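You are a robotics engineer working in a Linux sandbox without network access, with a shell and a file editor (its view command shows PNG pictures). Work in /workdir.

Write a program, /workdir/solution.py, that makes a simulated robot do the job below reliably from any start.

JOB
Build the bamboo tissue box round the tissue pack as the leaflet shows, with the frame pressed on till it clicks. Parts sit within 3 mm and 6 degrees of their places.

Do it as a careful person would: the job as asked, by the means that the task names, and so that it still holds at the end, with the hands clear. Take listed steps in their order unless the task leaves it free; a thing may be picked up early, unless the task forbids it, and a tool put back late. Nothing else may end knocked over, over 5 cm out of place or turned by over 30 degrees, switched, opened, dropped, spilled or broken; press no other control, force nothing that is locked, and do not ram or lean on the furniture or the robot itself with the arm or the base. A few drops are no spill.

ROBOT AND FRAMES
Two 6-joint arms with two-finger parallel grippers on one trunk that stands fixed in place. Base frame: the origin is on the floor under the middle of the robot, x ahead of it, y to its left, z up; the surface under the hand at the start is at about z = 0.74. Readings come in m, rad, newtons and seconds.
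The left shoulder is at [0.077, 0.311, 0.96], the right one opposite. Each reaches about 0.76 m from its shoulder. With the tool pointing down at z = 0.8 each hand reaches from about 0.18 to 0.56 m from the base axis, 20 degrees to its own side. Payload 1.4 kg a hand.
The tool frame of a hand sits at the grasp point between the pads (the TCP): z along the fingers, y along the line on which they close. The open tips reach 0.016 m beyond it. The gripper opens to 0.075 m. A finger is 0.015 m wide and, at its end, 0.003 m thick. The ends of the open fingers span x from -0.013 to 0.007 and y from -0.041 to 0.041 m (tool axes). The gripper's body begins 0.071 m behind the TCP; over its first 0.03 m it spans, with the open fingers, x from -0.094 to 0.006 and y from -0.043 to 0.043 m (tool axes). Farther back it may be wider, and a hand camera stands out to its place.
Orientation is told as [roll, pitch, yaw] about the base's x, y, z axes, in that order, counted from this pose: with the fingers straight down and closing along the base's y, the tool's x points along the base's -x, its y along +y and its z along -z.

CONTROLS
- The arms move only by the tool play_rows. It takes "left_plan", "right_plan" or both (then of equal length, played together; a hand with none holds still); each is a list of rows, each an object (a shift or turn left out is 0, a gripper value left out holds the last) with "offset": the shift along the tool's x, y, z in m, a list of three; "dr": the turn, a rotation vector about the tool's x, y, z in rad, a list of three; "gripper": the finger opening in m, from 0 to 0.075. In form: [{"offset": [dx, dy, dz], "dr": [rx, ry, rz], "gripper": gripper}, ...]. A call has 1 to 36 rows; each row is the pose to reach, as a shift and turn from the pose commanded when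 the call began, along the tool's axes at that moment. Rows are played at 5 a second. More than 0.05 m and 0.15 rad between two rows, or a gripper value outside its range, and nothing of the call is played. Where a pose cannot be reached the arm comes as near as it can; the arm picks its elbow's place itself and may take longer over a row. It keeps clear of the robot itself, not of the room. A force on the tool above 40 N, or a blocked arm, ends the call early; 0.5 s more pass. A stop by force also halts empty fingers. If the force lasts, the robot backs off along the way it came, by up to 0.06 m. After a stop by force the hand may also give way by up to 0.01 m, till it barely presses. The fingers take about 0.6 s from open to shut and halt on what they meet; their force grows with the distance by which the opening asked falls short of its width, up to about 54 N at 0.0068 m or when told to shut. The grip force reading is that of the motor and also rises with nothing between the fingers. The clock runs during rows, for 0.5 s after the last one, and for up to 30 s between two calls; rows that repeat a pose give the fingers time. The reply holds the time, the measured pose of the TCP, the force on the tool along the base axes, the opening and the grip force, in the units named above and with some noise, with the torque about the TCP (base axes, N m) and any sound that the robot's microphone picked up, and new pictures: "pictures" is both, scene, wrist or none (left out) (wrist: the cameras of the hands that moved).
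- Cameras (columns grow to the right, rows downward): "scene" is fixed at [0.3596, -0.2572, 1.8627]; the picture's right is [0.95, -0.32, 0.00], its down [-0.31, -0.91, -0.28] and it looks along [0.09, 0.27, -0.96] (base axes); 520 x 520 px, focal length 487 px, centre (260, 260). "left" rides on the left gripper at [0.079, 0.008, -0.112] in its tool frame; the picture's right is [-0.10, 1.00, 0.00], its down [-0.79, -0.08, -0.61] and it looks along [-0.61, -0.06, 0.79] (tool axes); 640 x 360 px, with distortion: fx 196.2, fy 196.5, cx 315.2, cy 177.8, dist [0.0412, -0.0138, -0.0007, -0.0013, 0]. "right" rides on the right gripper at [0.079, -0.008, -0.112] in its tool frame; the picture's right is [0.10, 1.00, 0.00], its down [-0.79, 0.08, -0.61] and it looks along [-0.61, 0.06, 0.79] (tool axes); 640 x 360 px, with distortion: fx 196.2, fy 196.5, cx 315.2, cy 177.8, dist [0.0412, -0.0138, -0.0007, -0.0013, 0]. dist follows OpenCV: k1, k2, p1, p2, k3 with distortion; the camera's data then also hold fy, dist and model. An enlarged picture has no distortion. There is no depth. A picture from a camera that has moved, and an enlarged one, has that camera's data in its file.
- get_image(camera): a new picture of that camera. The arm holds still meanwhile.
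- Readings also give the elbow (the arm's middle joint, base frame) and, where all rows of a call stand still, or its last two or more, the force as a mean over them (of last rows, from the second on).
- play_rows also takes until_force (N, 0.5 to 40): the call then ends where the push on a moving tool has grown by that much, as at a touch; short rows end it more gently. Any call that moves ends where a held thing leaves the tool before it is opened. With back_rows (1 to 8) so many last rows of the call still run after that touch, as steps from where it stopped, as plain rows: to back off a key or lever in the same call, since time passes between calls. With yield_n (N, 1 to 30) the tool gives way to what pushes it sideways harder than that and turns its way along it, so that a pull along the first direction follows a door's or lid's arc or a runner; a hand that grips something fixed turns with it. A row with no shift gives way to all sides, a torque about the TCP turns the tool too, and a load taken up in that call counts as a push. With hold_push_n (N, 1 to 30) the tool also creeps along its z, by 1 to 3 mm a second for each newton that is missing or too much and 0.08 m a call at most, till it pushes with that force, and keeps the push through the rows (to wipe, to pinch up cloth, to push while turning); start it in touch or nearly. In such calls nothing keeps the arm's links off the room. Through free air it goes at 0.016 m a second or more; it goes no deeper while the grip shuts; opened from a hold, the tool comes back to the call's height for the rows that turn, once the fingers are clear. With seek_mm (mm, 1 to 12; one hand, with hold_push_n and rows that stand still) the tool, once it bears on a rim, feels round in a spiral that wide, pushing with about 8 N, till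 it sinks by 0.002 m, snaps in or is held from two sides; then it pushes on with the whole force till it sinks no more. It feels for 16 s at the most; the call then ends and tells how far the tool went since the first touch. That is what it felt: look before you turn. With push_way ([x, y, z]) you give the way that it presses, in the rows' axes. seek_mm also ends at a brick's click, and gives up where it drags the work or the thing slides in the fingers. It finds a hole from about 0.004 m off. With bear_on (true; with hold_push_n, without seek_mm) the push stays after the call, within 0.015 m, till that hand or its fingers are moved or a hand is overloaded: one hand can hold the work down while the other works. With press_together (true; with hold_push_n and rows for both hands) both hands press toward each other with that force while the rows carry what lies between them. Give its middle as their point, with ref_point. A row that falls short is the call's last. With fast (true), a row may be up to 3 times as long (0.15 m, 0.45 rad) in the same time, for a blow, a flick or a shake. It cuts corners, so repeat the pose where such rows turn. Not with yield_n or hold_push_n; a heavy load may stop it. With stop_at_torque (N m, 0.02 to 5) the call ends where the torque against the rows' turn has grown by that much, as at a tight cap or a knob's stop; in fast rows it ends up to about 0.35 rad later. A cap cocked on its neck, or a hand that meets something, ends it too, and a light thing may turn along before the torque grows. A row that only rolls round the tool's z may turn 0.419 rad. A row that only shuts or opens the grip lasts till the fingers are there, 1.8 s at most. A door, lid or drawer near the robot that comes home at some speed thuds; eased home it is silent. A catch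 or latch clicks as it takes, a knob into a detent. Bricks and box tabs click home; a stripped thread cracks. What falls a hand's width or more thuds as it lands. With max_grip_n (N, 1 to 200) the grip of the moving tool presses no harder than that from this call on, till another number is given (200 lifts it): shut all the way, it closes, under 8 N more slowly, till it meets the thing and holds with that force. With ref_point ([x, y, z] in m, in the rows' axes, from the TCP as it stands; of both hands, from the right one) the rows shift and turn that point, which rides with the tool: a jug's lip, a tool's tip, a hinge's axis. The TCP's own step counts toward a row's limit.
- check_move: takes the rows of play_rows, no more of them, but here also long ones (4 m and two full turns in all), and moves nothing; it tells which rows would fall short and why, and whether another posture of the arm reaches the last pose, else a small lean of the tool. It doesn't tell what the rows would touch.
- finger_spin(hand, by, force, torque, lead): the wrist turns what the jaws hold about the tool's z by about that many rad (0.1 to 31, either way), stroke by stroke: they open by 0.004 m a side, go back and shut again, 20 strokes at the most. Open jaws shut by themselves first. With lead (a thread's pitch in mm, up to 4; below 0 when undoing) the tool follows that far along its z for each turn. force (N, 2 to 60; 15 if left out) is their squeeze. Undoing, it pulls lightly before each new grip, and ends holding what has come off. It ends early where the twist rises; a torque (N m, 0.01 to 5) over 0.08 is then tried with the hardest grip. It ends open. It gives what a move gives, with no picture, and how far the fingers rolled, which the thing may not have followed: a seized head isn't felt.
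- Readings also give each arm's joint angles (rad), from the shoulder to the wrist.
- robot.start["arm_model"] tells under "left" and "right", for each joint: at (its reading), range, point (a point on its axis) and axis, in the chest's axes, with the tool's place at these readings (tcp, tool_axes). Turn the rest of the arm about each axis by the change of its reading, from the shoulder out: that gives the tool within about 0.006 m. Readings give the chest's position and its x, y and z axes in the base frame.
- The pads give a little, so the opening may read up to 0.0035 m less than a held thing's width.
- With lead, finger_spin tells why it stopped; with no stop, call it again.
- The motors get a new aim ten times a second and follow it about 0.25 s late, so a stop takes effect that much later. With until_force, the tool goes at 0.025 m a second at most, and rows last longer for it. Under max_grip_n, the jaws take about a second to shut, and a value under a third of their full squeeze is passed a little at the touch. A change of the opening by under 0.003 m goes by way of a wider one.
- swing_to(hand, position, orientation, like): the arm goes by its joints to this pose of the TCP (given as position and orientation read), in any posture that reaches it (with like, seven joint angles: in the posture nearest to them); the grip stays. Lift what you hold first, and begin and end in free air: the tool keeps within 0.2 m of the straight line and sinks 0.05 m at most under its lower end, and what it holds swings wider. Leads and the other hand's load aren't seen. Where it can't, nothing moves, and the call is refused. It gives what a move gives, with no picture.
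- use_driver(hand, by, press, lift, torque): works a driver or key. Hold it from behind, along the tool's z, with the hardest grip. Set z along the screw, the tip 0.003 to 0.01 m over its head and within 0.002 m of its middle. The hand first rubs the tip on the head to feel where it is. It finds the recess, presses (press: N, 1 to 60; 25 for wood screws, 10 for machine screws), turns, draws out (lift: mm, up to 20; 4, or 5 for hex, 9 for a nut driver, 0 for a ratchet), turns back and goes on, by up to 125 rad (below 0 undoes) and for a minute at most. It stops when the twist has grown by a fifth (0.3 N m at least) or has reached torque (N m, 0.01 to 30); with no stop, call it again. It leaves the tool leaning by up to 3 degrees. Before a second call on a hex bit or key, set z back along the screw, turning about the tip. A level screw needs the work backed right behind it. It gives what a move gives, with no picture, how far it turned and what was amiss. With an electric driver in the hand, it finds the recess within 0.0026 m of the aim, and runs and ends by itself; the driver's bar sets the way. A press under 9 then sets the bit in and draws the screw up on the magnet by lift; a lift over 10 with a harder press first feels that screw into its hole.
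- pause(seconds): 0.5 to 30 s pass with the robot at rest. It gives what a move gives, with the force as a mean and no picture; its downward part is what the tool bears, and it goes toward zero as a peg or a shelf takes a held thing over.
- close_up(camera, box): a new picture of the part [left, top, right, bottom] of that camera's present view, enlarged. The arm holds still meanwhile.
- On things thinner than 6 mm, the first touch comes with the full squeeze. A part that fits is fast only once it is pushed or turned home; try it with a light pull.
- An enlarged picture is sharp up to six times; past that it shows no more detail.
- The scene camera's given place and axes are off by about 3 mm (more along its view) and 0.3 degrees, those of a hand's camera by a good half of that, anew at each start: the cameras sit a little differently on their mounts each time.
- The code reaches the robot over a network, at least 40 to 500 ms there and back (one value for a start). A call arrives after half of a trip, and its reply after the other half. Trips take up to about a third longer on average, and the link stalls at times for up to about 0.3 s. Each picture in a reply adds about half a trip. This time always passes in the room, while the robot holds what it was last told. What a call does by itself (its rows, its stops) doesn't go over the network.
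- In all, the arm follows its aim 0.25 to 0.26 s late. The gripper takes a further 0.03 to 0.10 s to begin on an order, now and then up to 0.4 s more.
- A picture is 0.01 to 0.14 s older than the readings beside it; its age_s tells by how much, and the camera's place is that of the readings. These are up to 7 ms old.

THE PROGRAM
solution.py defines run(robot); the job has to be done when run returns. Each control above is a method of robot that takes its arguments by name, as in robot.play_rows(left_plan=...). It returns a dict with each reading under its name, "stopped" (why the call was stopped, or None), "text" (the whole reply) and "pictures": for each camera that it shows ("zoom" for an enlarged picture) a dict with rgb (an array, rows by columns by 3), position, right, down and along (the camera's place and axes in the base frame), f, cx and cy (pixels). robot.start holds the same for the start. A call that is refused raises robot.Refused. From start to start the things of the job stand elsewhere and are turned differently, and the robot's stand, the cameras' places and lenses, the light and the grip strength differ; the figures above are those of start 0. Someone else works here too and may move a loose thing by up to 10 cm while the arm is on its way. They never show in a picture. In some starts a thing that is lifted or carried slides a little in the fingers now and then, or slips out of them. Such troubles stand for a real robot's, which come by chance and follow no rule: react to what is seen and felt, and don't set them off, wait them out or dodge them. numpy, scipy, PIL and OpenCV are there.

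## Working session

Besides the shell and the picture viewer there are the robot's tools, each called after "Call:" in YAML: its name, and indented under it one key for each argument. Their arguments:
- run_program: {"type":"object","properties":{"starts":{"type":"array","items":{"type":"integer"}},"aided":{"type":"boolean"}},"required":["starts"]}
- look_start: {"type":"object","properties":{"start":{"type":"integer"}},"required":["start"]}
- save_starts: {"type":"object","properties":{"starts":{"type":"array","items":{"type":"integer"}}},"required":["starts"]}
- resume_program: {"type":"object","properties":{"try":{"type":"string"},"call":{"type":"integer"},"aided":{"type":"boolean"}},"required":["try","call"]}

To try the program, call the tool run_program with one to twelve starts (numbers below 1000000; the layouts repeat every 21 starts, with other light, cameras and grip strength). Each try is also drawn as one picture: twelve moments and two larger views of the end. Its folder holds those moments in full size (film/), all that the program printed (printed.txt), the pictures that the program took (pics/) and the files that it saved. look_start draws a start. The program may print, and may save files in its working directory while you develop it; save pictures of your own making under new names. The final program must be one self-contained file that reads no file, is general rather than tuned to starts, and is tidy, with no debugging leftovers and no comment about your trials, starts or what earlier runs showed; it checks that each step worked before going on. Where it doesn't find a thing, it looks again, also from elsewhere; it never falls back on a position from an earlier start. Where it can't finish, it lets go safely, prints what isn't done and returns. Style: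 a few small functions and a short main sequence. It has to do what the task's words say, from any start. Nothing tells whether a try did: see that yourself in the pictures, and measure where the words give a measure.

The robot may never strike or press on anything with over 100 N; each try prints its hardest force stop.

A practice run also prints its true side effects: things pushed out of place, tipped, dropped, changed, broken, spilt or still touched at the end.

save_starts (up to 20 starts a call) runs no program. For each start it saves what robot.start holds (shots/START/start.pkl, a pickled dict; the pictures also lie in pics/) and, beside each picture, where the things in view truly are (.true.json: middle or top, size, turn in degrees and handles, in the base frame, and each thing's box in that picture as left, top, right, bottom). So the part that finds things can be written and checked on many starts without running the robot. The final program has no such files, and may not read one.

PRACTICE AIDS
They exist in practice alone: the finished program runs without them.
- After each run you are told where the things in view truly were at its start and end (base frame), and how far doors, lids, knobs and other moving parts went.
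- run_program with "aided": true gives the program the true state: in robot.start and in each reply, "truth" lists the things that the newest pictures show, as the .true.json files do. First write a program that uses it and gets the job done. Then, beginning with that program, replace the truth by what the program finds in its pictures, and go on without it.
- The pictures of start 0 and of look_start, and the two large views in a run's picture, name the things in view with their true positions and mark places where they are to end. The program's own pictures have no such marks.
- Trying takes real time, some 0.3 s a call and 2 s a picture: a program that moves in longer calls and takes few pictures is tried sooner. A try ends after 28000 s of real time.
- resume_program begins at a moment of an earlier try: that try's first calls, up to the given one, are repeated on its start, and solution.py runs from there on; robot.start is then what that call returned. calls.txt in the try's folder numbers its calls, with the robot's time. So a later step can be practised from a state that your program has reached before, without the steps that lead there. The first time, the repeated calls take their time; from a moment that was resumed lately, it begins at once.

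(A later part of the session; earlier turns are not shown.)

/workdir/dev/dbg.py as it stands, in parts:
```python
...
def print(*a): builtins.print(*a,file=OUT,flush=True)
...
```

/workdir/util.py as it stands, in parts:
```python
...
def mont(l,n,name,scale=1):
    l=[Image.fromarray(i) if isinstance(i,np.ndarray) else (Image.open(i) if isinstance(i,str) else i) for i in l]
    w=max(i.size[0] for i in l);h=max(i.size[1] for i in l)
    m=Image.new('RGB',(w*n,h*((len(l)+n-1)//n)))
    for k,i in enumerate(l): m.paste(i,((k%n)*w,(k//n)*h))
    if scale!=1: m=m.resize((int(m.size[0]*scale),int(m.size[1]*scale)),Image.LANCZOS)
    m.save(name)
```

```bash
cd /workdir && cat src/g_steps.py src/h_build.py dev/dbg.py dev/e7.py dev/e9.py build.sh dev/show.sh dev/lib.py dev/t_plan.py dev/t_surv.py; ls; ls runs shots
```

```text
# ---------------------------------------------------------------- handling one part

SQUEEZE = {"pack": 20}
NOTHING = np.zeros((0, 3))


def entry_height(kind, at, relief):
    """How far above this pose the part is clear of all that guides it."""
    points = apply(at, hull_points(kind))
    rows, columns = cells(points).T
    return max(0.0, (relief.narrow[rows, columns] - points[:, 2]).max())


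def above(arm, tool, height):
    return arm.within_reach(shifted(tool, Z * height), 0.01)


def must_see(arm, *bodies, **options):
    if not arm.look(*bodies, **options):
        raise Trouble(f"the {bodies[0].kind} is not where it was")


def approach(arm, body, hold, gap):
    """Brings the hand down to a pose on a part, looking at it from high up and again from near."""
    arm.travel(arm.way_up(body.pose @ hold, NOTHING)[-1], gap=gap)
    must_see(arm, body.base or body, least=400)
    way = arm.way_up(body.pose @ hold, NOTHING)
    arm.follow(way[:1:-1] or way[-1:], pace=0.02, rest=1)
    arm.note_lag()
    must_see(arm, body)
    goal = body.pose @ hold
    arm.steer(above(arm, goal, 0.024))
    if arm.steer(goal, until_force=12):
        raise Trouble(f"the fingers met something above the {body.kind}")
    print("   at", mm(gap_between(arm.tool, goal)))  # DEBUG


def grip(arm, body, grasp):
    approach(arm, body, grasp.tool, grasp.gap)
    arm.set_gap(0.0, max_grip_n=SQUEEZE.get(body.kind, 200))
    if not max(0.0005, grasp.width - 0.006) < arm.gap < grasp.width + 0.004:
        raise Trouble(f"the fingers did not close on the {body.kind}")
    slip = gap_between(inv(arm.tool) @ body.pose @ grasp.tool, np.eye(4)) * (1, 0, 1, 0, 1, 0)
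    arm.load, arm.grasp = body, grasp
    arm.grip = arm.first_grip = nudged(np.eye(4), slip) @ inv(grasp.tool)


def pick(planner, body, move):
    arm, lift = move.arm, entry_height(body.kind, body.pose, planner.relief(body)) + 0.008
    grip(arm, body, move.grasp)
    body.base = None
    arm.line(shifted(arm.true(arm.command), Z * lift), pace=0.005)
    arm.look(body)


def release(arm):
    arm.load = None
    arm.set_gap(arm.grasp.gap)
    arm.line(above(arm, arm.tool, 0.03), pace=0.01)


def set_down(arm, place):
    body = arm.load
    arm.travel(above(arm, place @ inv(arm.grip), 0.015))
    arm.look(body)
    arm.steer(shifted(place, -Z * 0.002) @ inv(arm.grip), until_force=8)
    release(arm)
    body.pose = flat(*body.pose[:2, 3], TABLE, yaw_of(body.pose))
    must_see(arm, body, loose={body: (0.003, 0.003, 0, 0, 0, 0.04)})


def seat(planner, arm, at, base):
    body, place = arm.load, inv(base.pose) @ at
    entry = entry_height(body.kind, at, planner.relief(body))

    def goal(height=0.0):
        return shifted(base.pose @ place, Z * height) @ inv(arm.grip)

    arm.travel(above(arm, goal(entry), 0.015))
    for _ in range(3):
        must_see(arm, base, body)
        miss = gap_between(goal(entry + 0.004), arm.tool)
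        print("   hover", mm(miss), "lag", mm(arm.lag), "grip", mm(gap_between(arm.grip, inv(arm.grasp.tool))))  # DEBUG
        if norm(miss[:3]) < 0.0015:
            break
        arm.steer(goal(entry + 0.004))
        arm.note_lag()
    for height in sorted({max(entry - 0.006, -0.002), -0.002}, reverse=True):
        stopped = arm.steer(goal(height), until_force=7)
        print("   down", bool(stopped), mm(gap_between(arm.tool, goal())), arm.force)  # DEBUG
        if arm.tool[2, 3] - goal(max(height, 0))[2, 3] > {"frame": 0.005, "lid": 0.005}.get(body.kind, 0.002):
            way = (-Z @ arm.command[:3, :3]).tolist()
            arm.play([arm.command] * 4, hold_push_n=8, seek_mm=3, push_way=way)
            print("   sought", mm(gap_between(arm.tool, goal())), arm.force)  # DEBUG
    arm.look(base, body)
    print("   held at", mm(gap_between(body.pose, base.pose @ place)))  # DEBUG
    release(arm)
    body.pose, body.base = base.pose @ place, base
    ok = arm.look(base, body, loose={body: (0.002, 0.002, 0.002, 0.02, 0.02, 0.04)})
    print("SEATED", body.kind, ok, mm(gap_between(inv(base.pose) @ body.pose, place)))  # DEBUG
    body.pose = base.pose @ place


def drag(body, pull):
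    arm = pull.arm
    hold = inv(body.pose) @ pull.tool
    approach(arm, body, hold, 0.0)
    end = shifted(body.pose @ hold, pull.stroke)
    arm.steer(end, until_force=20)
    arm.line(above(arm, arm.tool, 0.03), pace=0.01)
    body.pose = shifted(body.pose, pull.stroke * (1 - 0.014 / norm(pull.stroke)))
    must_see(arm, body, loose={body: (0.012, 0.012, 0, 0, 0, 0.2)}, least=480)


# ---------------------------------------------------------------- the leaflet's steps

# For each kind of part, in the leaflet's order: its places on the board, each with the poses that fill it.
PLACES = {
    "pack": [[flat(0, 0, 0.016, k * math.pi) for k in (0, 1)]],
    "post": [[flat(x / 1000, y / 1000, 0.016, k * math.pi / 2)] for k, (x, y) in enumerate(CORNERS)],
    "plate": [[flat(0, 0, 0.066, k * math.pi) for k in (0, 1)]],
    "short": [[flat(x, 0, 0.016, k * math.pi / 2) for k in (1, 3)] for x in (-0.064, 0.064)],
    "long": [[flat(0, y, 0.016, k * math.pi) for k in (0, 1)] for y in (-0.049, 0.049)],
    "frame": [[flat(0, 0, 0.091, k * math.pi) for k in (0, 1)]],
    "lid": [[flat(0, 0, 0.095, k * math.pi) for k in (0, 1)]],
}
EASY = 0.7


class Builder:
    def __init__(self, robot):
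        self.bench = Bench(robot)
        self.arms = [Arm(robot, self.bench, hand) for hand in SIDE]
        self.planner = Planner(self.bench, self.arms)

    @property
    def board(self):
        return self.bench.all("board")[0]

    def use(self, arm):
        for other in self.arms:
            if other is not arm:
                other.park()
        return arm

    def take_stock(self):
        self.use(None)
        missing = self.bench.survey([arm.load for arm in self.arms])
        if missing:
            raise Trouble("not found: " + ", ".join(missing))

    def calibrate(self):
        for arm in self.arms:
            self.use(arm).calibrate()

    def put_aside(self, move):
        body = move.arm.load
        if body.kind in HOLDERS:
            seat(self.planner, move.arm, move.place, self.bench.all(HOLDERS[body.kind])[0])
        else:
            set_down(move.arm, move.place)

    def fetch(self, body, places):
        """Gets a part into a hand, held so that it can go to one of the places."""
        for _ in range(12):
            held = [Move(arm, arm.grasp, None, 0.0) for arm in self.arms if arm.load is body] or None
            move = self.planner.carry(body, places(), held)
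            if move and held:
                return move
            staged = None if move and move.cost < EASY else self.planner.stage(body, places(), 0.5 * move.cost if move else 2 * EASY, held)
            print("PLAN", body.kind, *[m and (m.arm.hand, round(m.cost, 2), m.grasp.tool[:3, 3] * 1000, round(math.acos(min(1, -m.grasp.tool[2, 2])), 2)) for m in (move, staged)])  # DEBUG
            if staged or move:
                self.use((staged or move).arm)
                if not held:
                    pick(self.planner, body, staged or move)
                if staged:
                    self.put_aside(staged)
                continue
            pull = None if held or body.base else self.planner.pull(body)
            if pull is None:
                break
            print("PULL", pull.arm.hand, pull.stroke * 1000, round(math.acos(min(1, -pull.tool[2, 2])), 2))  # DEBUG
            self.use(pull.arm)
            drag(body, pull)
        raise Trouble(f"the {body.kind} is out of reach")

    def lay_board(self):
        sites = [flat(0.3, 0, TABLE, math.pi / 4 + k * math.pi / 2) for k in range(4)]
        self.put_aside(self.fetch(self.board, lambda: sites))

    def open_places(self, kind):
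        filled = [inv(self.board.pose) @ body.pose for body in self.bench.all(kind) if body.base is self.board]
        return [self.board.pose @ at for place in PLACES[kind] for at in place
                if all(norm(at[:3, 3] - other[:3, 3]) > 0.02 for other in filled)]

    def fit(self, kind):
        """Fits all parts of a kind, the easiest first."""
        while self.open_places(kind):
            parts = [arm.load for arm in self.arms if arm.load] or [body for body in self.bench.all(kind) if body.base is not self.board]
            moves = [self.planner.carry(body, self.open_places(kind)) for body in parts]
            body = min(zip(parts, moves), key=lambda pair: pair[1].cost if pair[1] else math.inf)[0]
            print("=====", kind)  # DEBUG
            move = self.fetch(body, lambda: self.open_places(kind))
            seat(self.planner, self.use(move.arm), move.place, self.board)

    def attempt(self, step, *arguments):
        """Does a step; after trouble it takes stock and tries again."""
        for tries_left in range(5, -1, -1):
            try:
                return step(*arguments)
            except Trouble as trouble:
                print("TROUBLE", trouble)  # DEBUG
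                if not tries_left:
                    raise
                for arm in self.arms:
                    if not arm.load and not arm.parked and arm.grasp:
                        arm.set_gap(max(arm.gap, arm.grasp.gap))
                self.take_stock()

import pickle, time, builtins, traceback
from PIL import Image
np.set_printoptions(precision=2,suppress=True,linewidth=200)
OUT=open('out.txt','w'); NLOOK=[0]; DUMP=True; T0=time.time()
def print(*a): builtins.print(*a,file=OUT,flush=True)
def drawfit(fit,s=1.5):
    im=cv2.resize(fit.view.rgb,None,fx=s,fy=s,interpolation=cv2.INTER_CUBIC)
    if len(fit.rest)==0: return im
    for p in fit.pixels(fit.amount*0): cv2.circle(im,tuple(((p+.5)*s-.5).round().astype(int)),0,(255,255,0),-1)
    for p,f in zip(fit.pixels(fit.amount),fit.found):
        cv2.circle(im,tuple((((p+.5)*s-.5)*16).round().astype(int)),14,(0,0,255) if f>.5 else (255,0,0),-1,cv2.LINE_AA,4)
    return im
def mm(t): return np.r_[t[:3]*1000,np.degrees(t[3:])].round(1)
def record(arm,fit,focus):
    NLOOK[0]+=1; Image.fromarray(drawfit(fit)).save(f'look{NLOOK[0]:03d}.jpg',quality=88)
    if DUMP: pickle.dump(dict(rgb=fit.view.rgb,f=fit.view.f,centre=fit.view.centre,camera=fit.view.camera,bodies=[(b.kind,fit.pose_of(b),b is arm.load,b.base.kind if b.base else None) for b in fit.bodies],gap=arm.gap,tool=arm.tool,hand=arm.hand),open(f'look{NLOOK[0]:03d}.pkl','wb'))
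    T=arm.tool; back=inv(fit.motions()[0])
    s=f'  look{NLOOK[0]:03d} {arm.hand[0]} tool {mm(gap_between(back@T,T))}'
    for b in focus: s+=f' | {b.kind} {fit.support(b):.2f}/{fit.seen(b):.0f} {mm(gap_between((np.eye(4) if b is arm.load else back)@fit.pose_of(b),b.pose))}'
    print(s)
class Rec:
    def __init__(s, robot): s.r=robot; s.start=robot.start; s.Refused=robot.Refused; s.n=0; s.truth=None
    def __getattr__(s, name):
        def f(**k):
            s.n+=1; r=getattr(s.r,name)(**k)
            if 'truth' in r: s.truth=r['truth']
            if name in('play_rows','swing_to','pause'):
                h=k.get('hand') or ('left' if 'left_plan' in k else 'right')
                ex=[l for l in r['text'].split('\n') if not l.startswith(('left_','right_','time','chest','left joints','right joints'))]
                print(f"    #{s.n} t{r['time']} {name[:5]} {h[0]} n{len(k.get(h+'_plan',[]))}",{a:b for a,b in k.items() if a not in('left_plan','right_plan','hand','position','orientation')} or '',r[h+'_position'],'F',r[h+'_force'],'gap',r[h+'_finger_gap'],r[h+'_gripper_force'],ex or '')
            return r
        return f
_run=run
def run(robot):
    try: _run(Rec(robot))
    except BaseException: print(traceback.format_exc()); builtins.print(traceback.format_exc()[-600:])
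    print('real',round(time.time()-T0),'cpu',round(time.process_time()))

def run(robot):
    B=Builder(robot); B.take_stock(); B.calibrate(); B.attempt(B.lay_board); board=B.board
    for kind in PLACES:
        B.attempt(B.fit,kind)
        if kind=='frame':
            b=B.bench.all('frame')[0]; arm=B.use(B.arms[1]); arm.set_gap(0)
            for x,y in ((0,.0495),(0,-.0495)):
                C=[on_tips(apply(b.pose,(x,y,.012)),tool_at((0,0,0),yaw_of(b.pose)+k*math.pi/2)) for k in range(4)]
                T=max(C,key=lambda t:arm.room(shifted(t,Z*.02))); arm.travel(above(arm,T,.015)); arm.look(board); arm.steer(shifted(T,Z*.008))
                for d in (0,.003,.006,.009,.012,.015,.018,.021):
                    s=arm.line(shifted(T,-Z*d),pace=.002,rest=2); print('   press',d,s,mm(gap_between(arm.tool,T)),arm.force,arm.heard)
                    if s or arm.force[2]>28: break
                arm.line(shifted(T,Z*.02)); p=b.pose.copy()
                ok = arm.look(board, b, loose={b: (0.002, 0.002, 0.002, 0.02, 0.02, 0.04)}); print('FRAME',mm(gap_between(inv(board.pose)@b.pose,flat(0,0,.089,round((yaw_of(b.pose)-yaw_of(board.pose))/math.pi)*math.pi))))
    B.use(None)

def run(robot):
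    B=Builder(robot); B.take_stock(); B.calibrate(); B.attempt(B.lay_board); board=B.board
    B.attempt(B.fit,'pack')
    body=B.bench.all('post')[1]
    def f():
        return B.fetch(body,lambda:B.open_places('post'))
    move=B.attempt(f); arm=move.arm; place=inv(board.pose)@move.place
    def goal(h=0.,o=np.zeros(3)): return shifted(board.pose@place,Z*h+o)@inv(arm.grip)
    arm.travel(above(arm,goal(.01),.015)); rng=np.random.default_rng(1)
    for k in range(18):
        r=(0,.0008,.0014,.002,.0014,.002)[k%6]; a=rng.uniform(0,6.28); o=r*np.array([math.cos(a),math.sin(a),0])
        arm.steer(goal(.014)); arm.look(board,body); arm.steer(goal(.014,o)); arm.note_lag()
        st=arm.steer(goal(.004,o),until_force=5); e=gap_between(arm.tool,goal())
        print('TRIAL',k,'off',(o*1000).round(1),'stopped',bool(st),mm(e),arm.force,'grip',mm(gap_between(arm.grip, inv(arm.grasp.tool))))
        if e[2]>.0075:
            if k%3==0:
                arm.play([arm.command]*2,hold_push_n=5,seek_mm=7); print('RESULT seek7',mm(gap_between(arm.tool,goal())),arm.force)
            elif k%3==1:
                z=e[2]-.002
                ps=[goal(z,o+(.0005+.003*j/35)*np.array([math.cos(j*.75),math.sin(j*.75),0])) for j in range(35)]
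                arm.follow([nudged(p,arm.lag) for p in ps]); print('RESULT spiral',mm(gap_between(arm.tool,goal())),arm.force)
                arm.steer(goal(.004),until_force=5); print('RESULT spiral2',mm(gap_between(arm.tool,goal())),arm.force)
            else:
                arm.play([arm.command]*2,hold_push_n=3,seek_mm=5); print('RESULT seek5',mm(gap_between(arm.tool,goal())),arm.force)
        arm.line(shifted(arm.tool,Z*.012)); arm.settle(arm.command); arm.note_lag()
#!/bin/bash
# usage: build.sh [experiment]
cd /workdir; cat src/[a-y]_*.py ${1:-src/z_run.py} dev/dbg.py > solution.py; python3 -m py_compile solution.py
#!/bin/bash
# usage: show.sh dir [from-pattern]
sed -n "/${2:-^PLAN}/,\$p" $1/out.txt | sed -e 's/"stopped in row \([0-9]*\) ([a-z ]*): the force on the tool changed[^"]*"/STOP\1/' -e 's/  */ /g' | cut -c1-${3:-260}
import sys,json,pickle,glob,time,os
sys.path[:0]=['/workdir']
from util import *
for _f in sorted(glob.glob('/workdir/src/[a-y]_*.py')): exec(compile(open(_f).read(),_f,'exec'))
np.set_printoptions(precision=3,suppress=True,linewidth=170)
def loadpic(p):
    c=json.load(open(p.replace('.png','.json'))); c={k:(np.array(v) if isinstance(v,list) else v) for k,v in c.items()}
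    c['rgb']=np.array(Image.open(p).convert('RGB'))
    if 'dist' in c:
        K=np.array([[c['f'],0,c['cx']-.5],[0,c['fy'],c['cy']-.5],[0,0,1]]);K2=K.copy();K2[1,1]=c['f']
        c['rgb']=cv2.undistort(c['rgb'],K,c['dist'],None,K2)
    return c
def draw(fit,s=2,prior=False):
    im=cv2.resize(fit.view.rgb,None,fx=s,fy=s,interpolation=cv2.INTER_CUBIC)
    if len(fit.rest)==0: return im
    if prior:
        for p in fit.pixels(fit.amount*0): cv2.circle(im,tuple(((p+.5)*s-.5).round().astype(int)),1,(255,255,0),-1)
    for p,f in zip(fit.pixels(fit.amount),fit.found):
        cv2.circle(im,tuple((((p+.5)*s-.5)*16).round().astype(int)),14,(0,0,255) if f>.5 else (255,0,0),-1,cv2.LINE_AA,4)
    return im
KIND={'floor board':'board','grooved post':'post','short panel':'short','long panel':'long','tissue pack':'pack','press plate':'plate','slotted lid':'lid','box frame':'frame','post stand':'stand','panel rack':'rack'}
def truebodies(th,postyaw=0):
    o=[]
    for t in th:
        if t['name'] not in KIND: continue
        k=KIND[t['name']]; z=t['foot_top_z'][0]+(.01 if k=='post' else 0)
        o.append(Body(k,flat(*t['centre'][:2],z,math.radians(t['yaw']+(postyaw if k=='post' else 0)))))
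    return o
def truth(i): return json.load(open(f'/workdir/shots/{i}/pics/000_scene.true.json'))['things']
exec(open('dev/lib.py').read())
class R: start=pickle.load(open('shots/0/start.pkl','rb'))
def setup(i):
    b=Bench(None); T=truebodies(truth(i),180)
    for k in LOOSE:
        t=[x for x in T if x.kind==k]
        if not t and k=='rack':
            L=[x for x in T if x.kind in('short','long')]; c=np.mean([x.pose[:3,3] for x in L],0); t=[Body('rack',flat(c[0],c[1],TABLE,yaw_of(L[0].pose)))]
        g=as_packed(k,t[0].pose); b.bodies+=g
        for x in g[1:]:
            m=min((y for y in T if y.kind==x.kind),key=lambda y:np.linalg.norm(y.pose[:2,3]-x.pose[:2,3]))
            assert np.linalg.norm(m.pose[:2,3]-x.pose[:2,3])<.003
            x.pose=pose(x.pose[:3,3],m.pose[:3,:3])
    return b,[Arm(R,b,h) for h in SIDE]
def desc(m): 
    if m is None: return 'NONE'
    return f'{m.arm.hand[0].upper()}{m.cost:.2f}'
if __name__=='__main__':
  for i in map(int,sys.argv[1:]):
    t=time.time(); b,arms=setup(i); P=Planner(b,arms); s=f'{i:2d} '
    for k in('board','pack','post','plate','short','long','frame','lid'):
        for x in sorted(b.all(k),key=lambda x:x.pose[0,3]):
            m=next(P.takes(k,x.pose,P.relief(x)),None); s+=f'{k}:{desc(m)} '
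            if m is None and not x.base:
                for n in range(6):
                    p=P.pull(x)
                    if p is None: s+='(NOPULL) '; break
                    s+=f'(pull {p.arm.hand[0]} {math.acos(-p.tool[2,2]):.2f} {np.linalg.norm(p.stroke)*1000:.0f}) '; x.pose=shifted(x.pose,p.stroke*(1-.008/np.linalg.norm(p.stroke)))
                    if next(P.takes(k,x.pose,P.relief(x)),None): break
            b.bodies.remove(x)
    print(s,f'{time.time()-t:.0f}s',flush=True)
exec(open('dev/lib.py').read())
class Fake:
    def __init__(s,i): s.p=loadpic(f'shots/{i}/pics/000_scene.png')
    def get_image(s,camera): return {'pictures':{'scene':s.p}}
    def close_up(s,camera,box): return {'pictures':{'zoom':s.p}}
import io,contextlib
for i in map(int,sys.argv[1:]):
    t=time.time(); b=Bench(Fake(i)); o=io.StringIO()
    with contextlib.redirect_stdout(o): m=b.survey()
    T=truebodies(truth(i)); e=''
    for x in b.bodies:
        c=[t_ for t_ in T if t_.kind==x.kind]
        if not c: continue
        d=min(np.linalg.norm(x.pose[:2,3]-t_.pose[:2,3]) for t_ in c)
        if d>.013: e+=f' {x.kind}:{d*1000:.0f}'
    print(i,'missing',m,'off',e,f'{time.time()-t:.0f}s',[l[7:] for l in o.getvalue().split('\n') if l.startswith('search')])
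__pycache__
build.sh
dev
pics
runs
shots
solution.py
src
start0
util.py
runs:
002_start0
003_start10
004_start10
005_start10
005_start3
005_start7
006_start10
006_start6
006_start9
007_start8
008_start0
008_start6
008_start9
009_start1
009_start7
009_start9
010_start14
010_start18
010_start6
011_start14
012_start14
012_start18
012_start6
013_start11
013_start14

shots:
0
1
10
11
12
13
14
15
16
17
18
19
2
3
4
5
6
7
8
9
```

View /workdir/start0/pics/000_scene.png

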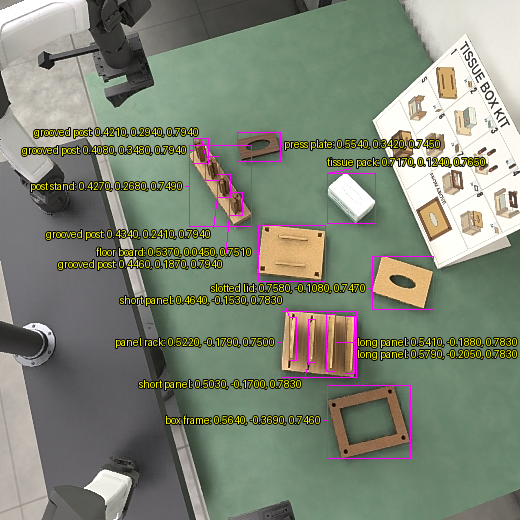

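```bash
cd /workdir && cat runs/013_start11/out.txt | head -40; ls runs/013_start14 | head -100 | tr '\n' ' '; dev/show.sh runs/013_start14 TRIAL 220 | head -60; cat util.py dev/dims.py
```

```text
    #1 t4.2 play_ l n18  [0.1597, 0.5801, 0.9502] F [-0.7, 0.3, 0.7] gap 0.0749 0.1 
    #2 t5.0 swing l n0  [0.1597, 0.5802, 0.9501] F [0.6, 2.3, 1.0] gap 0.0749 0.1 
    #3 t10.0 play_ r n22  [0.1588, -0.579, 0.9497] F [1.8, -1.6, 0.5] gap 0.0748 0.1 
    #4 t10.8 swing r n0  [0.1595, -0.5789, 0.9495] F [0.3, 0.1, -0.6] gap 0.0748 0.0 
search frame 0.93 0.99
search lid 0.94 0.95
search stand 0.36 0.41
search stand 0.08 0.08
search rack 0.9 0.97
search board 0.83 0.76
search plate 0.94 0.98
search pack 0.88 0.84
Traceback (most recent call last):
  File "solution.py", line 1478, in run
    try: _run(Rec(robot))
         ~~~~^^^^^^^^^^^^
  File "solution.py", line 1419, in run
    B=Builder(robot); B.take_stock(); B.calibrate(); B.attempt(B.lay_board); board=B.board
                      ~~~~~~~~~~~~^^
  File "solution.py", line 1348, in take_stock
    raise Trouble("not found: " + ", ".join(missing))
<run_path>.Trouble: not found: stand

real 52 cpu 21
calls.txt film film.png look001.jpg look001.pkl look002.jpg look002.pkl look003.jpg look003.pkl look004.jpg look004.pkl look005.jpg look005.pkl look006.jpg look006.pkl look007.jpg look007.pkl look008.jpg look008.pkl look009.jpg look009.pkl look010.jpg look010.pkl look011.jpg look011.pkl look012.jpg look012.pkl look013.jpg look013.pkl look014.jpg look014.pkl look015.jpg look015.pkl look016.jpg look016.pkl look017.jpg look017.pkl look018.jpg look018.pkl look019.jpg look019.pkl look020.jpg look020.pkl look021.jpg look021.pkl look022.jpg look022.pkl look023.jpg look023.pkl look024.jpg look024.pkl look025.jpg look025.pkl look026.jpg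 look026.pkl look027.jpg look027.pkl look028.jpg look028.pkl look029.jpg look029.pkl look030.jpg look030.pkl look031.jpg look031.pkl look032.jpg look032.pkl look033.jpg look033.pkl look034.jpg look034.pkl look035.jpg look035.pkl look036.jpg look036.pkl look037.jpg look037.pkl look038.jpg look038.pkl look039.jpg look039.pkl look040.jpg look040.pkl look041.jpg look041.pkl look042.jpg look042.pkl look043.jpg look043.pkl out.txt pics printed.txt solution.py TRIAL 0 off [-0. -0. 0.] stopped True [-0.6 1. 8.4 0.1 0.1 0.3] [-1. 1.5 -0.1] grip [-1. -0.5 0.8 0.4 0.3 -0.1]
 #87 t205.5 play_ l n2 {'hold_push_n': 5, 'seek_mm': 7} [0.2863, -0.071, 0.8227] F [-1.4, 2.8, -0.1] gap 0.0193 57.8 ['the left tool went since the first touch: [-0.0003, 0.0003, -0.0085]', 'stopped in row 2 (left hand):
RESULT seek7 [-1.5 0.8 -0.7 0.1 0.1 0.1] [-0.49 -0.01 3.47]
 #88 t206.3 play_ l n1 [0.2862, -0.0705, 0.8319] F [-1.8, 3.0, -0.6] gap 0.0193 58.2 
 #89 t207.2 swing l n0 [0.286, -0.0704, 0.833] F [-0.5, -0.5, -1.1] gap 0.0193 58.3 
 #90 t208.2 play_ l n2 [0.2876, -0.0716, 0.838] F [-1.6, 3.8, -1.4] gap 0.0193 58.1 
 look027 l tool [-0.1 0. -0.1 -0.1 -0. -0. ] | board 0.71/88 [ 0.1 -0. -0. 0. -0. 0. ] | post 0.91/54 [-0.9 -0.2 -0.1 0.4 0.1 0.1]
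 #92 t209.6 play_ l n1 [0.2889, -0.0721, 0.8388] F [-0.3, 1.6, -1.0] gap 0.0193 58.1 
 #93 t210.9 play_ l n3 {'until_force': 5} [0.2884, -0.0719, 0.8325] F [-0.6, 1.4, 0.0] gap 0.0193 58.2 [STOP3]
TRIAL 1 off [ 0.8 -0.2 0. ] stopped True [ 0.4 -0.3 9. 0. 0.2 0.1] [-0.6 1.4 0. ] grip [-1.1 -0.5 0.8 0.4 0.2 -0.1]
 #94 t218.6 play_ l n35 [0.2898, -0.0712, 0.8325] F [0.6, -3.8, 4.4] gap 0.0193 58.3 
RESULT spiral [ 1.8 0.5 9.1 -0.2 -0.1 -0. ] [ 0.6 -3.8 4.4]
 #95 t219.8 play_ l n2 {'until_force': 5} [0.2889, -0.0714, 0.8324] F [-0.4, 1.5, 0.1] gap 0.0193 58.2 [STOP2]
RESULT spiral2 [ 0.8 0.3 9. -0. -0.3 -0.1] [-0.4 1.5 0.1]
 #96 t220.7 play_ l n1 [0.2894, -0.0704, 0.8427] F [0.7, -1.1, -1.1] gap 0.0193 57.7 
 #97 t221.5 swing l n0 [0.2888, -0.0712, 0.8437] F [0.2, -0.2, -0.7] gap 0.0193 58.2 
 #98 t222.6 play_ l n2 [0.2881, -0.0723, 0.8385] F [0.8, -0.6, 0.1] gap 0.0193 58.5 
 look028 l tool [ 2. 2. -0. 0.3 -0.4 -0.1] | board 0.67/105 [-1.3 -1.3 0. 0. -0. -0.1] | post 0.92/54 [-0.7 -0.2 -0.1 0.3 0.1 0.1]
 #100 t223.9 play_ l n1 [0.286, -0.0733, 0.8383] F [1.8, -1.9, -1.2] gap 0.0193 57.8 
 #101 t225.4 play_ l n3 {'until_force': 5} [0.2866, -0.0735, 0.8326] F [0.8, -1.2, 0.0] gap 0.0193 58.0 [STOP3]
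TRIAL 2 off [0.9 1.1 0. ] stopped True [ 2. 1.4 9. -0. -0.3 0. ] [ 0.8 -1.2 0. ] grip [-1. -0.4 0.8 0.3 0.2 -0.1]
 #102 t244.2 play_ l n2 {'hold_push_n': 3, 'seek_mm': 5} [0.2914, -0.0706, 0.8232] F [-0.6, -0.2, 1.7] gap 0.0193 58.0 ['the left tool went since the first touch: [0.004, 0.002, -0.0095]', 'stopped in row 2 (left hand): 
RESULT seek5 [ 7. 4.6 -0.5 -0.1 2.1 0.2] [-0.5 -0.23 4.17]
 #103 t245.0 play_ l n1 [0.2918, -0.07, 0.8333] F [0.9, -1.2, -1.4] gap 0.0193 57.7 
 #104 t245.8 swing l n0 [0.2914, -0.0701, 0.8341] F [-0.1, 0.1, -1.2] gap 0.0193 58.4 
 #105 t247.0 play_ l n3 [0.2842, -0.0741, 0.8368] F [2.1, -2.9, -0.2] gap 0.0193 57.9 
 look029 l tool [-2.2 -1.2 0.2 -0.2 0.3 -0.1] | board 0.74/90 [ 1.5 0.8 0. -0. -0. 0.9] | post 0.91/54 [-0.8 -0.4 -0.1 0.1 0.1 0.1]
 #107 t248.6 play_ l n2 [0.2904, -0.0743, 0.838] F [-2.3, 3.4, -0.3] gap 0.0193 58.2 
 #108 t249.9 play_ l n3 {'until_force': 5} [0.2908, -0.0739, 0.8329] F [-0.3, 2.2, 1.0] gap 0.0193 58.4 [STOP3]
TRIAL 3 off [ 1.9 -0.6 0. ] stopped True [ 1.3 -0.9 9.5 -0. -0.1 -0. ] [-0.3 2.2 1. ] grip [-1.2 -0.3 0.8 0.2 0.1 -0.1]
 #109 t267.2 play_ l n2 {'hold_push_n': 5, 'seek_mm': 7} [0.2915, -0.0801, 0.8325] F [-0.9, 3.5, 4.1] gap 0.0193 58.3 ['the left tool went since the first touch: [0.003, -0.0045, 0.0001]']
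RESULT seek7 [ 2.1 -7.2 8.6 2.3 0.3 0.4] [-0.95 0.07 6.32]
 #110 t268.1 play_ l n1 [0.2944, -0.0886, 0.8383] F [4.1, -5.1, -0.3] gap 0.0193 58.3 
 #111 t268.9 swing l n0 [0.2917, -0.0802, 0.8436] F [1.9, -4.1, -0.8] gap 0.0193 58.0 
 #112 t270.1 play_ l n3 [0.2898, -0.0724, 0.8372] F [2.5, -5.6, -0.8] gap 0.0193 57.1 
 look030 l tool [-0.9 -0.4 -0.2 -0. 0. -0. ] | board 0.71/88 [0.6 0.3 0. 0. 0. 0.3] | post 0.92/54 [-0.2 0.1 -0.1 0.5 -0.4 0.1]
 #114 t271.5 play_ l n1 [0.2904, -0.0706, 0.837] F [1.4, -3.9, 0.2] gap 0.0193 58.3 
 #115 t273.0 play_ l n3 {'until_force': 5} [0.2904, -0.0708, 0.8319] F [0.1, -0.6, 0.1] gap 0.0193 57.3 [STOP3]
TRIAL 4 off [-0.5 1.3 0. ] stopped True [-0.8 1.6 8.3 0. 0.1 0.2] [ 0.1 -0.6 0.1] grip [-0.5 -0.2 0.8 0.1 0.6 -0.1]
 #116 t280.7 play_ l n35 [0.2915, -0.0707, 0.8286] F [0.5, -3.0, 0.0] gap 0.0193 58.2 
RESULT spiral [ 0.3 1.8 5. -0.2 0.4 -0.1] [ 0.5 -3. 0. ]
 #117 t281.8 play_ l n2 {'until_force': 5} [0.2907, -0.071, 0.8274] F [0.7, -2.4, -0.1] gap 0.0193 58.1 [STOP2]
RESULT spiral2 [-0.5 1.5 3.8 -0.1 0.5 -0.1] [ 0.7 -2.4 -0.1]
 #118 t282.7 play_ l n1 [0.2919, -0.0724, 0.8384] F [1.1, -4.1, -0.8] gap 0.0193 58.6 
 #119 t283.5 swing l n0 [0.2906, -0.0709, 0.8389] F [2.5, -4.5, -1.2] gap 0.0193 58.1 
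 #120 t284.3 play_ l n1 [0.2914, -0.0727, 0.8378] F [-1.3, 2.6, 0.4] gap 0.0193 58.1 
 look031 l tool [ 0.3 0.1 0.5 0. -0. -0. ] | board 0.70/89 [-0.2 -0.1 0. -0. 0. 0. ] | post 0.93/54 [-0.5 -0.3 -0.1 0.2 -0.1 0.1]
 #122 t285.7 play_ l n1 [0.2895, -0.0725, 0.8372] F [-0.8, 2.8, -0.4] gap 0.0193 58.1 
 #123 t287.1 play_ l n3 {'until_force': 5} [0.2886, -0.0716, 0.8307] F [-1.2, 1.5, 0.0] gap 0.0193 58.0 [STOP3]
TRIAL 5 off [-1.8 0.9 0. ] stopped True [-2.2 0.9 7.6 -0. 0.1 -0. ] [-1.2 1.5 0. ] grip [-1. -0.1 0.8 0. 0.2 -0.1]
 #124 t305.8 play_ l n2 {'hold_push_n': 3, 'seek_mm': 5} [0.2888, -0.0756, 0.8232] F [0.0, 1.7, 2.9] gap 0.0193 58.0 ['the left tool went since the first touch: [0.0017, -0.0027, 0.0004]']
RESULT seek5 [-1.8 -3. -0.4 2.1 0.9 0.4] [-1.02 0.13 4.29]
 #125 t306.6 play_ l n1 [0.2906, -0.0783, 0.8305] F [-1.1, 1.9, -1.6] gap 0.0193 58.1 
 #126 t307.5 swing l n0 [0.2891, -0.0753, 0.8346] F [1.8, -2.9, -0.8] gap 0.0193 58.1 
 #127 t308.5 play_ l n2 [0.2909, -0.0716, 0.8364] F [2.0, -2.6, -0.6] gap 0.0193 57.5 
 look032 l tool [-1. 1.9 -0.5 -0. 0. -0.2] | board 0.71/92 [ 0.7 -1.4 0. -0. -0. 1. ] | post 0.91/52 [-0.5 -0.4 -0.1 0.1 -0.1 0.1]
 #129 t310.1 play_ l n2 [0.294, -0.0757, 0.8382] F [-1.1, 0.9, -1.1] gap 0.0193 58.0 
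 #130 t311.5 play_ l n3 {'until_force': 5} [0.2936, -0.0764, 0.8338] F [-2.0, 3.3, 0.8] gap 0.0193 57.7 [STOP3]
TRIAL 6 off [ 0. -0. 0.] stopped True [-0.2 -0.6 10.1 -0.1 0.1 -0.2] [-2. 3.3 0.8] grip [-1. -0.1 0.8 0. 0.2 -0.1]
 #131 t328.8 play_ l n2 {'hold_push_n': 5, 'seek_mm': 7} [0.2945, -0.0821, 0.8324] F [-1.2, 3.6, 3.8] gap 0.0193 57.9 ['the left tool went since the first touch: [0.0028, -0.0043, 0.0001]']
from PIL import Image
import numpy as np
def mont(l,n,name,scale=1):
    l=[Image.fromarray(i) if isinstance(i,np.ndarray) else (Image.open(i) if isinstance(i,str) else i) for i in l]
    w=max(i.size[0] for i in l);h=max(i.size[1] for i in l)
    m=Image.new('RGB',(w*n,h*((len(l)+n-1)//n)))
    for k,i in enumerate(l): m.paste(i,((k%n)*w,(k//n)*h))
    if scale!=1: m=m.resize((int(m.size[0]*scale),int(m.size[1]*scale)),Image.LANCZOS)
    m.save(name)
__name__='x'
exec(open('dev/cal1.py').read())
from scipy.spatial import cKDTree
def board(L=150,W=120,H=12,sx=64,sy=49,s=10.6,rl=70,ry=33,rw=6,rh=22):
    sh=Shape().block(rectangle(L,W),0,H)
    for x,y in np.sign(CORNERS)*(sx,sy): sh.prism(rectangle(s,s,x,y),2,H,hole=True,foot=False)
    for y in(-ry,ry): sh.block(rectangle(rl,rw,0,y),H,rh,foot=False)
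    return sh
def post(w=20,H=75,g=6,d=3.5,pd=8,go=0):
    w=w/2;a,b=go-g/2,go+g/2
    o=np.array([(-w,-w),(w,-w),(w,a),(d,a),(d,b),(w,b),(w,w),(b,w),(b,d),(a,d),(a,w),(-w,w)])
    sh=Shape().prism(o,0,H,foot=False,upright=False).block(rectangle(2*w,2*w),0,H,top=False)
    for s in(a,b): sh.edge((w,s,0),(w,s,H),X,X).edge((s,w,0),(s,w,H),Y,Y)
    return sh.prism(oval(pd,pd,sides=12),H,H+6,foot=False,top=False).solid(oval(8,8,sides=6),H,83)
def frame(L=150,W=120,H=12,l=108,w=78,x=64,y=49,d=9.5):
    o,i=rectangle(L,W),rectangle(l,w); sh=Shape().prism(o,0,H).prism(i,0,H,hole=True).ring(o,i,0,H)
    for a,b in np.sign(CORNERS)*(x,y): sh.prism(oval(d,d,a,b,12),0,H,hole=True,foot=False)
    return sh
def plate(L=100,W=56,H=10,a=64,b=28): return make_slotted(L,W,0,H,(a,b))
def lid(L=122,W=92,lo=8,H=14,a=64,b=28): return make_slotted(L,W,lo,H,(a,b))
def pack(L=104,W=58,H=50): return Shape(WHITE).block(rectangle(L,W),0,H,foot=False)
def rack(L=132,W=160,H=20,sl=121,sw=5.4,a=21,b=63):
    sh=Shape().block(rectangle(L,W),0,H)
    for y in(-b,-a,a,b): sh.prism(rectangle(sl,sw,0,y),6,H,hole=True,foot=False)
    return sh
def stand(L=220,W=50,H=18): return Shape().block(rectangle(L,W),0,H)
def short(L=87,t=4,H=74): return Shape().block(rectangle(L,t),0,H)
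def long(L=117,t=4,H=74): return Shape().block(rectangle(L,t),0,H)
import inspect
F={f.__name__:f for f in(board,post,frame,plate,lid,pack,rack,stand,short,long)}
Pm={k:{n:float(p.default)+0.0137*(1+i*.37) for i,(n,p) in enumerate(inspect.signature(f).parameters.items())} for k,f in F.items()}
def resid(f):
    off,fits=edge_candidates(f.view,f.outline,f.pixels(f.amount),4); near=fits*np.exp(-.5*(off/1.5)**2); k=near.argmax(1); i=np.arange(len(k))
    return off[i,k],near[i,k]
pics=[(f'runs/002_start0/pics/{n:03d}_zoom.png',0,None) for n in range(7,14)]
for st in(10,3,7): pics+=[(fn,st,None) for cam,fn,r,name in shots(f'runs/005_start{st}') if cam=='scene' and name=='close_up']
pics+=[(fn,10,r) for cam,fn,r,name in shots('runs/003_start10') if name=='close_up']
state={}
for it in range(3):
    for k in F: SHAPES[k]=F[k](**Pm[k])
    Dv={k:[(F[k](**{**Pm[k],n:Pm[k][n]+1e-3}).edges[:,:3]-SHAPES[k].edges[:,:3])*1e3 if len(F[k](**{**Pm[k],n:Pm[k][n]+1e-3}).edges)==len(SHAPES[k].edges) else (SHAPES[k].edges[:,:3]-F[k](**{**Pm[k],n:Pm[k][n]-1e-3}).edges[:,:3])*1e3 for n in Pm[k]] for k in F}
    cuts=dict(zip(F,np.cumsum([0]+[len(Pm[k]) for k in F]))); n=sum(len(p) for p in Pm.values()); H=np.eye(n)*1;g=np.zeros(n)
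    for fn,st,r in pics:
        v=View(loadpic(fn)); B=truebodies(truth(st),180); G=gripper(meas(r,'left'),r['left_finger_gap']) if r else []
        if fn in state:
            for b,p in zip(B,state[fn]): b.pose=p
        top=Freedom(B,meas(r,'left'),np.array([.008]*3+[.05]*3)*(.1 if it else 1)) if r else Freedom(B,flat(.5,0,.74),np.array([.006,.006,.001,0,0,0])*(.1 if it else 1))
        f=Fit(v,B+G,[top]+[Freedom([b],b.pose,[.0004,.0004,0,0,0,.007]) for b in B]); state[fn]=[f.pose_of(b) for b in B]
        e,w=resid(f); L=f.outline; w=w*L.weights; J=np.zeros((len(e),n)); sl=np.einsum('ni,nij->nj',L.normals,v.slopes(L.points))
        for i,b in enumerate(B):
            m=L.owner==i
            if m.any():
                idx=cKDTree(b.shape.edges[:,:3]).query(apply(inv(b.pose),f.rest[m]))[1]
                for j,d in enumerate(Dv[b.kind]): J[m,cuts[b.kind]+j]=(sl[m]*(d[idx]@f.pose_of(b)[:3,:3].T)).sum(1)
        Jc=np.einsum('ni,nik->nk',L.normals,f.rates); Hi=np.linalg.inv((Jc.T*w)@Jc+np.eye(Jc.shape[1])*.3); C=(J.T*w)@Jc
        H+=(J.T*w)@J-C@Hi@C.T; g+=(J.T*w)@e-C@Hi@(Jc.T*w)@e
    d=np.linalg.solve(H,g)
    for k in F:
        for j,nm in enumerate(Pm[k]): Pm[k][nm]+=d[cuts[k]+j]
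for k in F: print(k,{a:round(float(b),2) for a,b in Pm[k].items()})
```

```bash
cd /workdir && python3 - <<'E'
import pickle,cv2,numpy as np
from util import *
d=pickle.load(open('runs/013_start14/look027.pkl','rb')); print(d['rgb'].shape,d['f'],d['centre'])
a=Image.open('runs/013_start14/look027.jpg'); print(a.size)
b=Image.fromarray(cv2.resize(d['rgb'],None,fx=1.5,fy=1.5,interpolation=cv2.INTER_CUBIC))
mont([a,b],1,'pics/m.png')
E
```

```text
(358, 640, 3) 337.5 [465.  299.5]
(960, 537)
```

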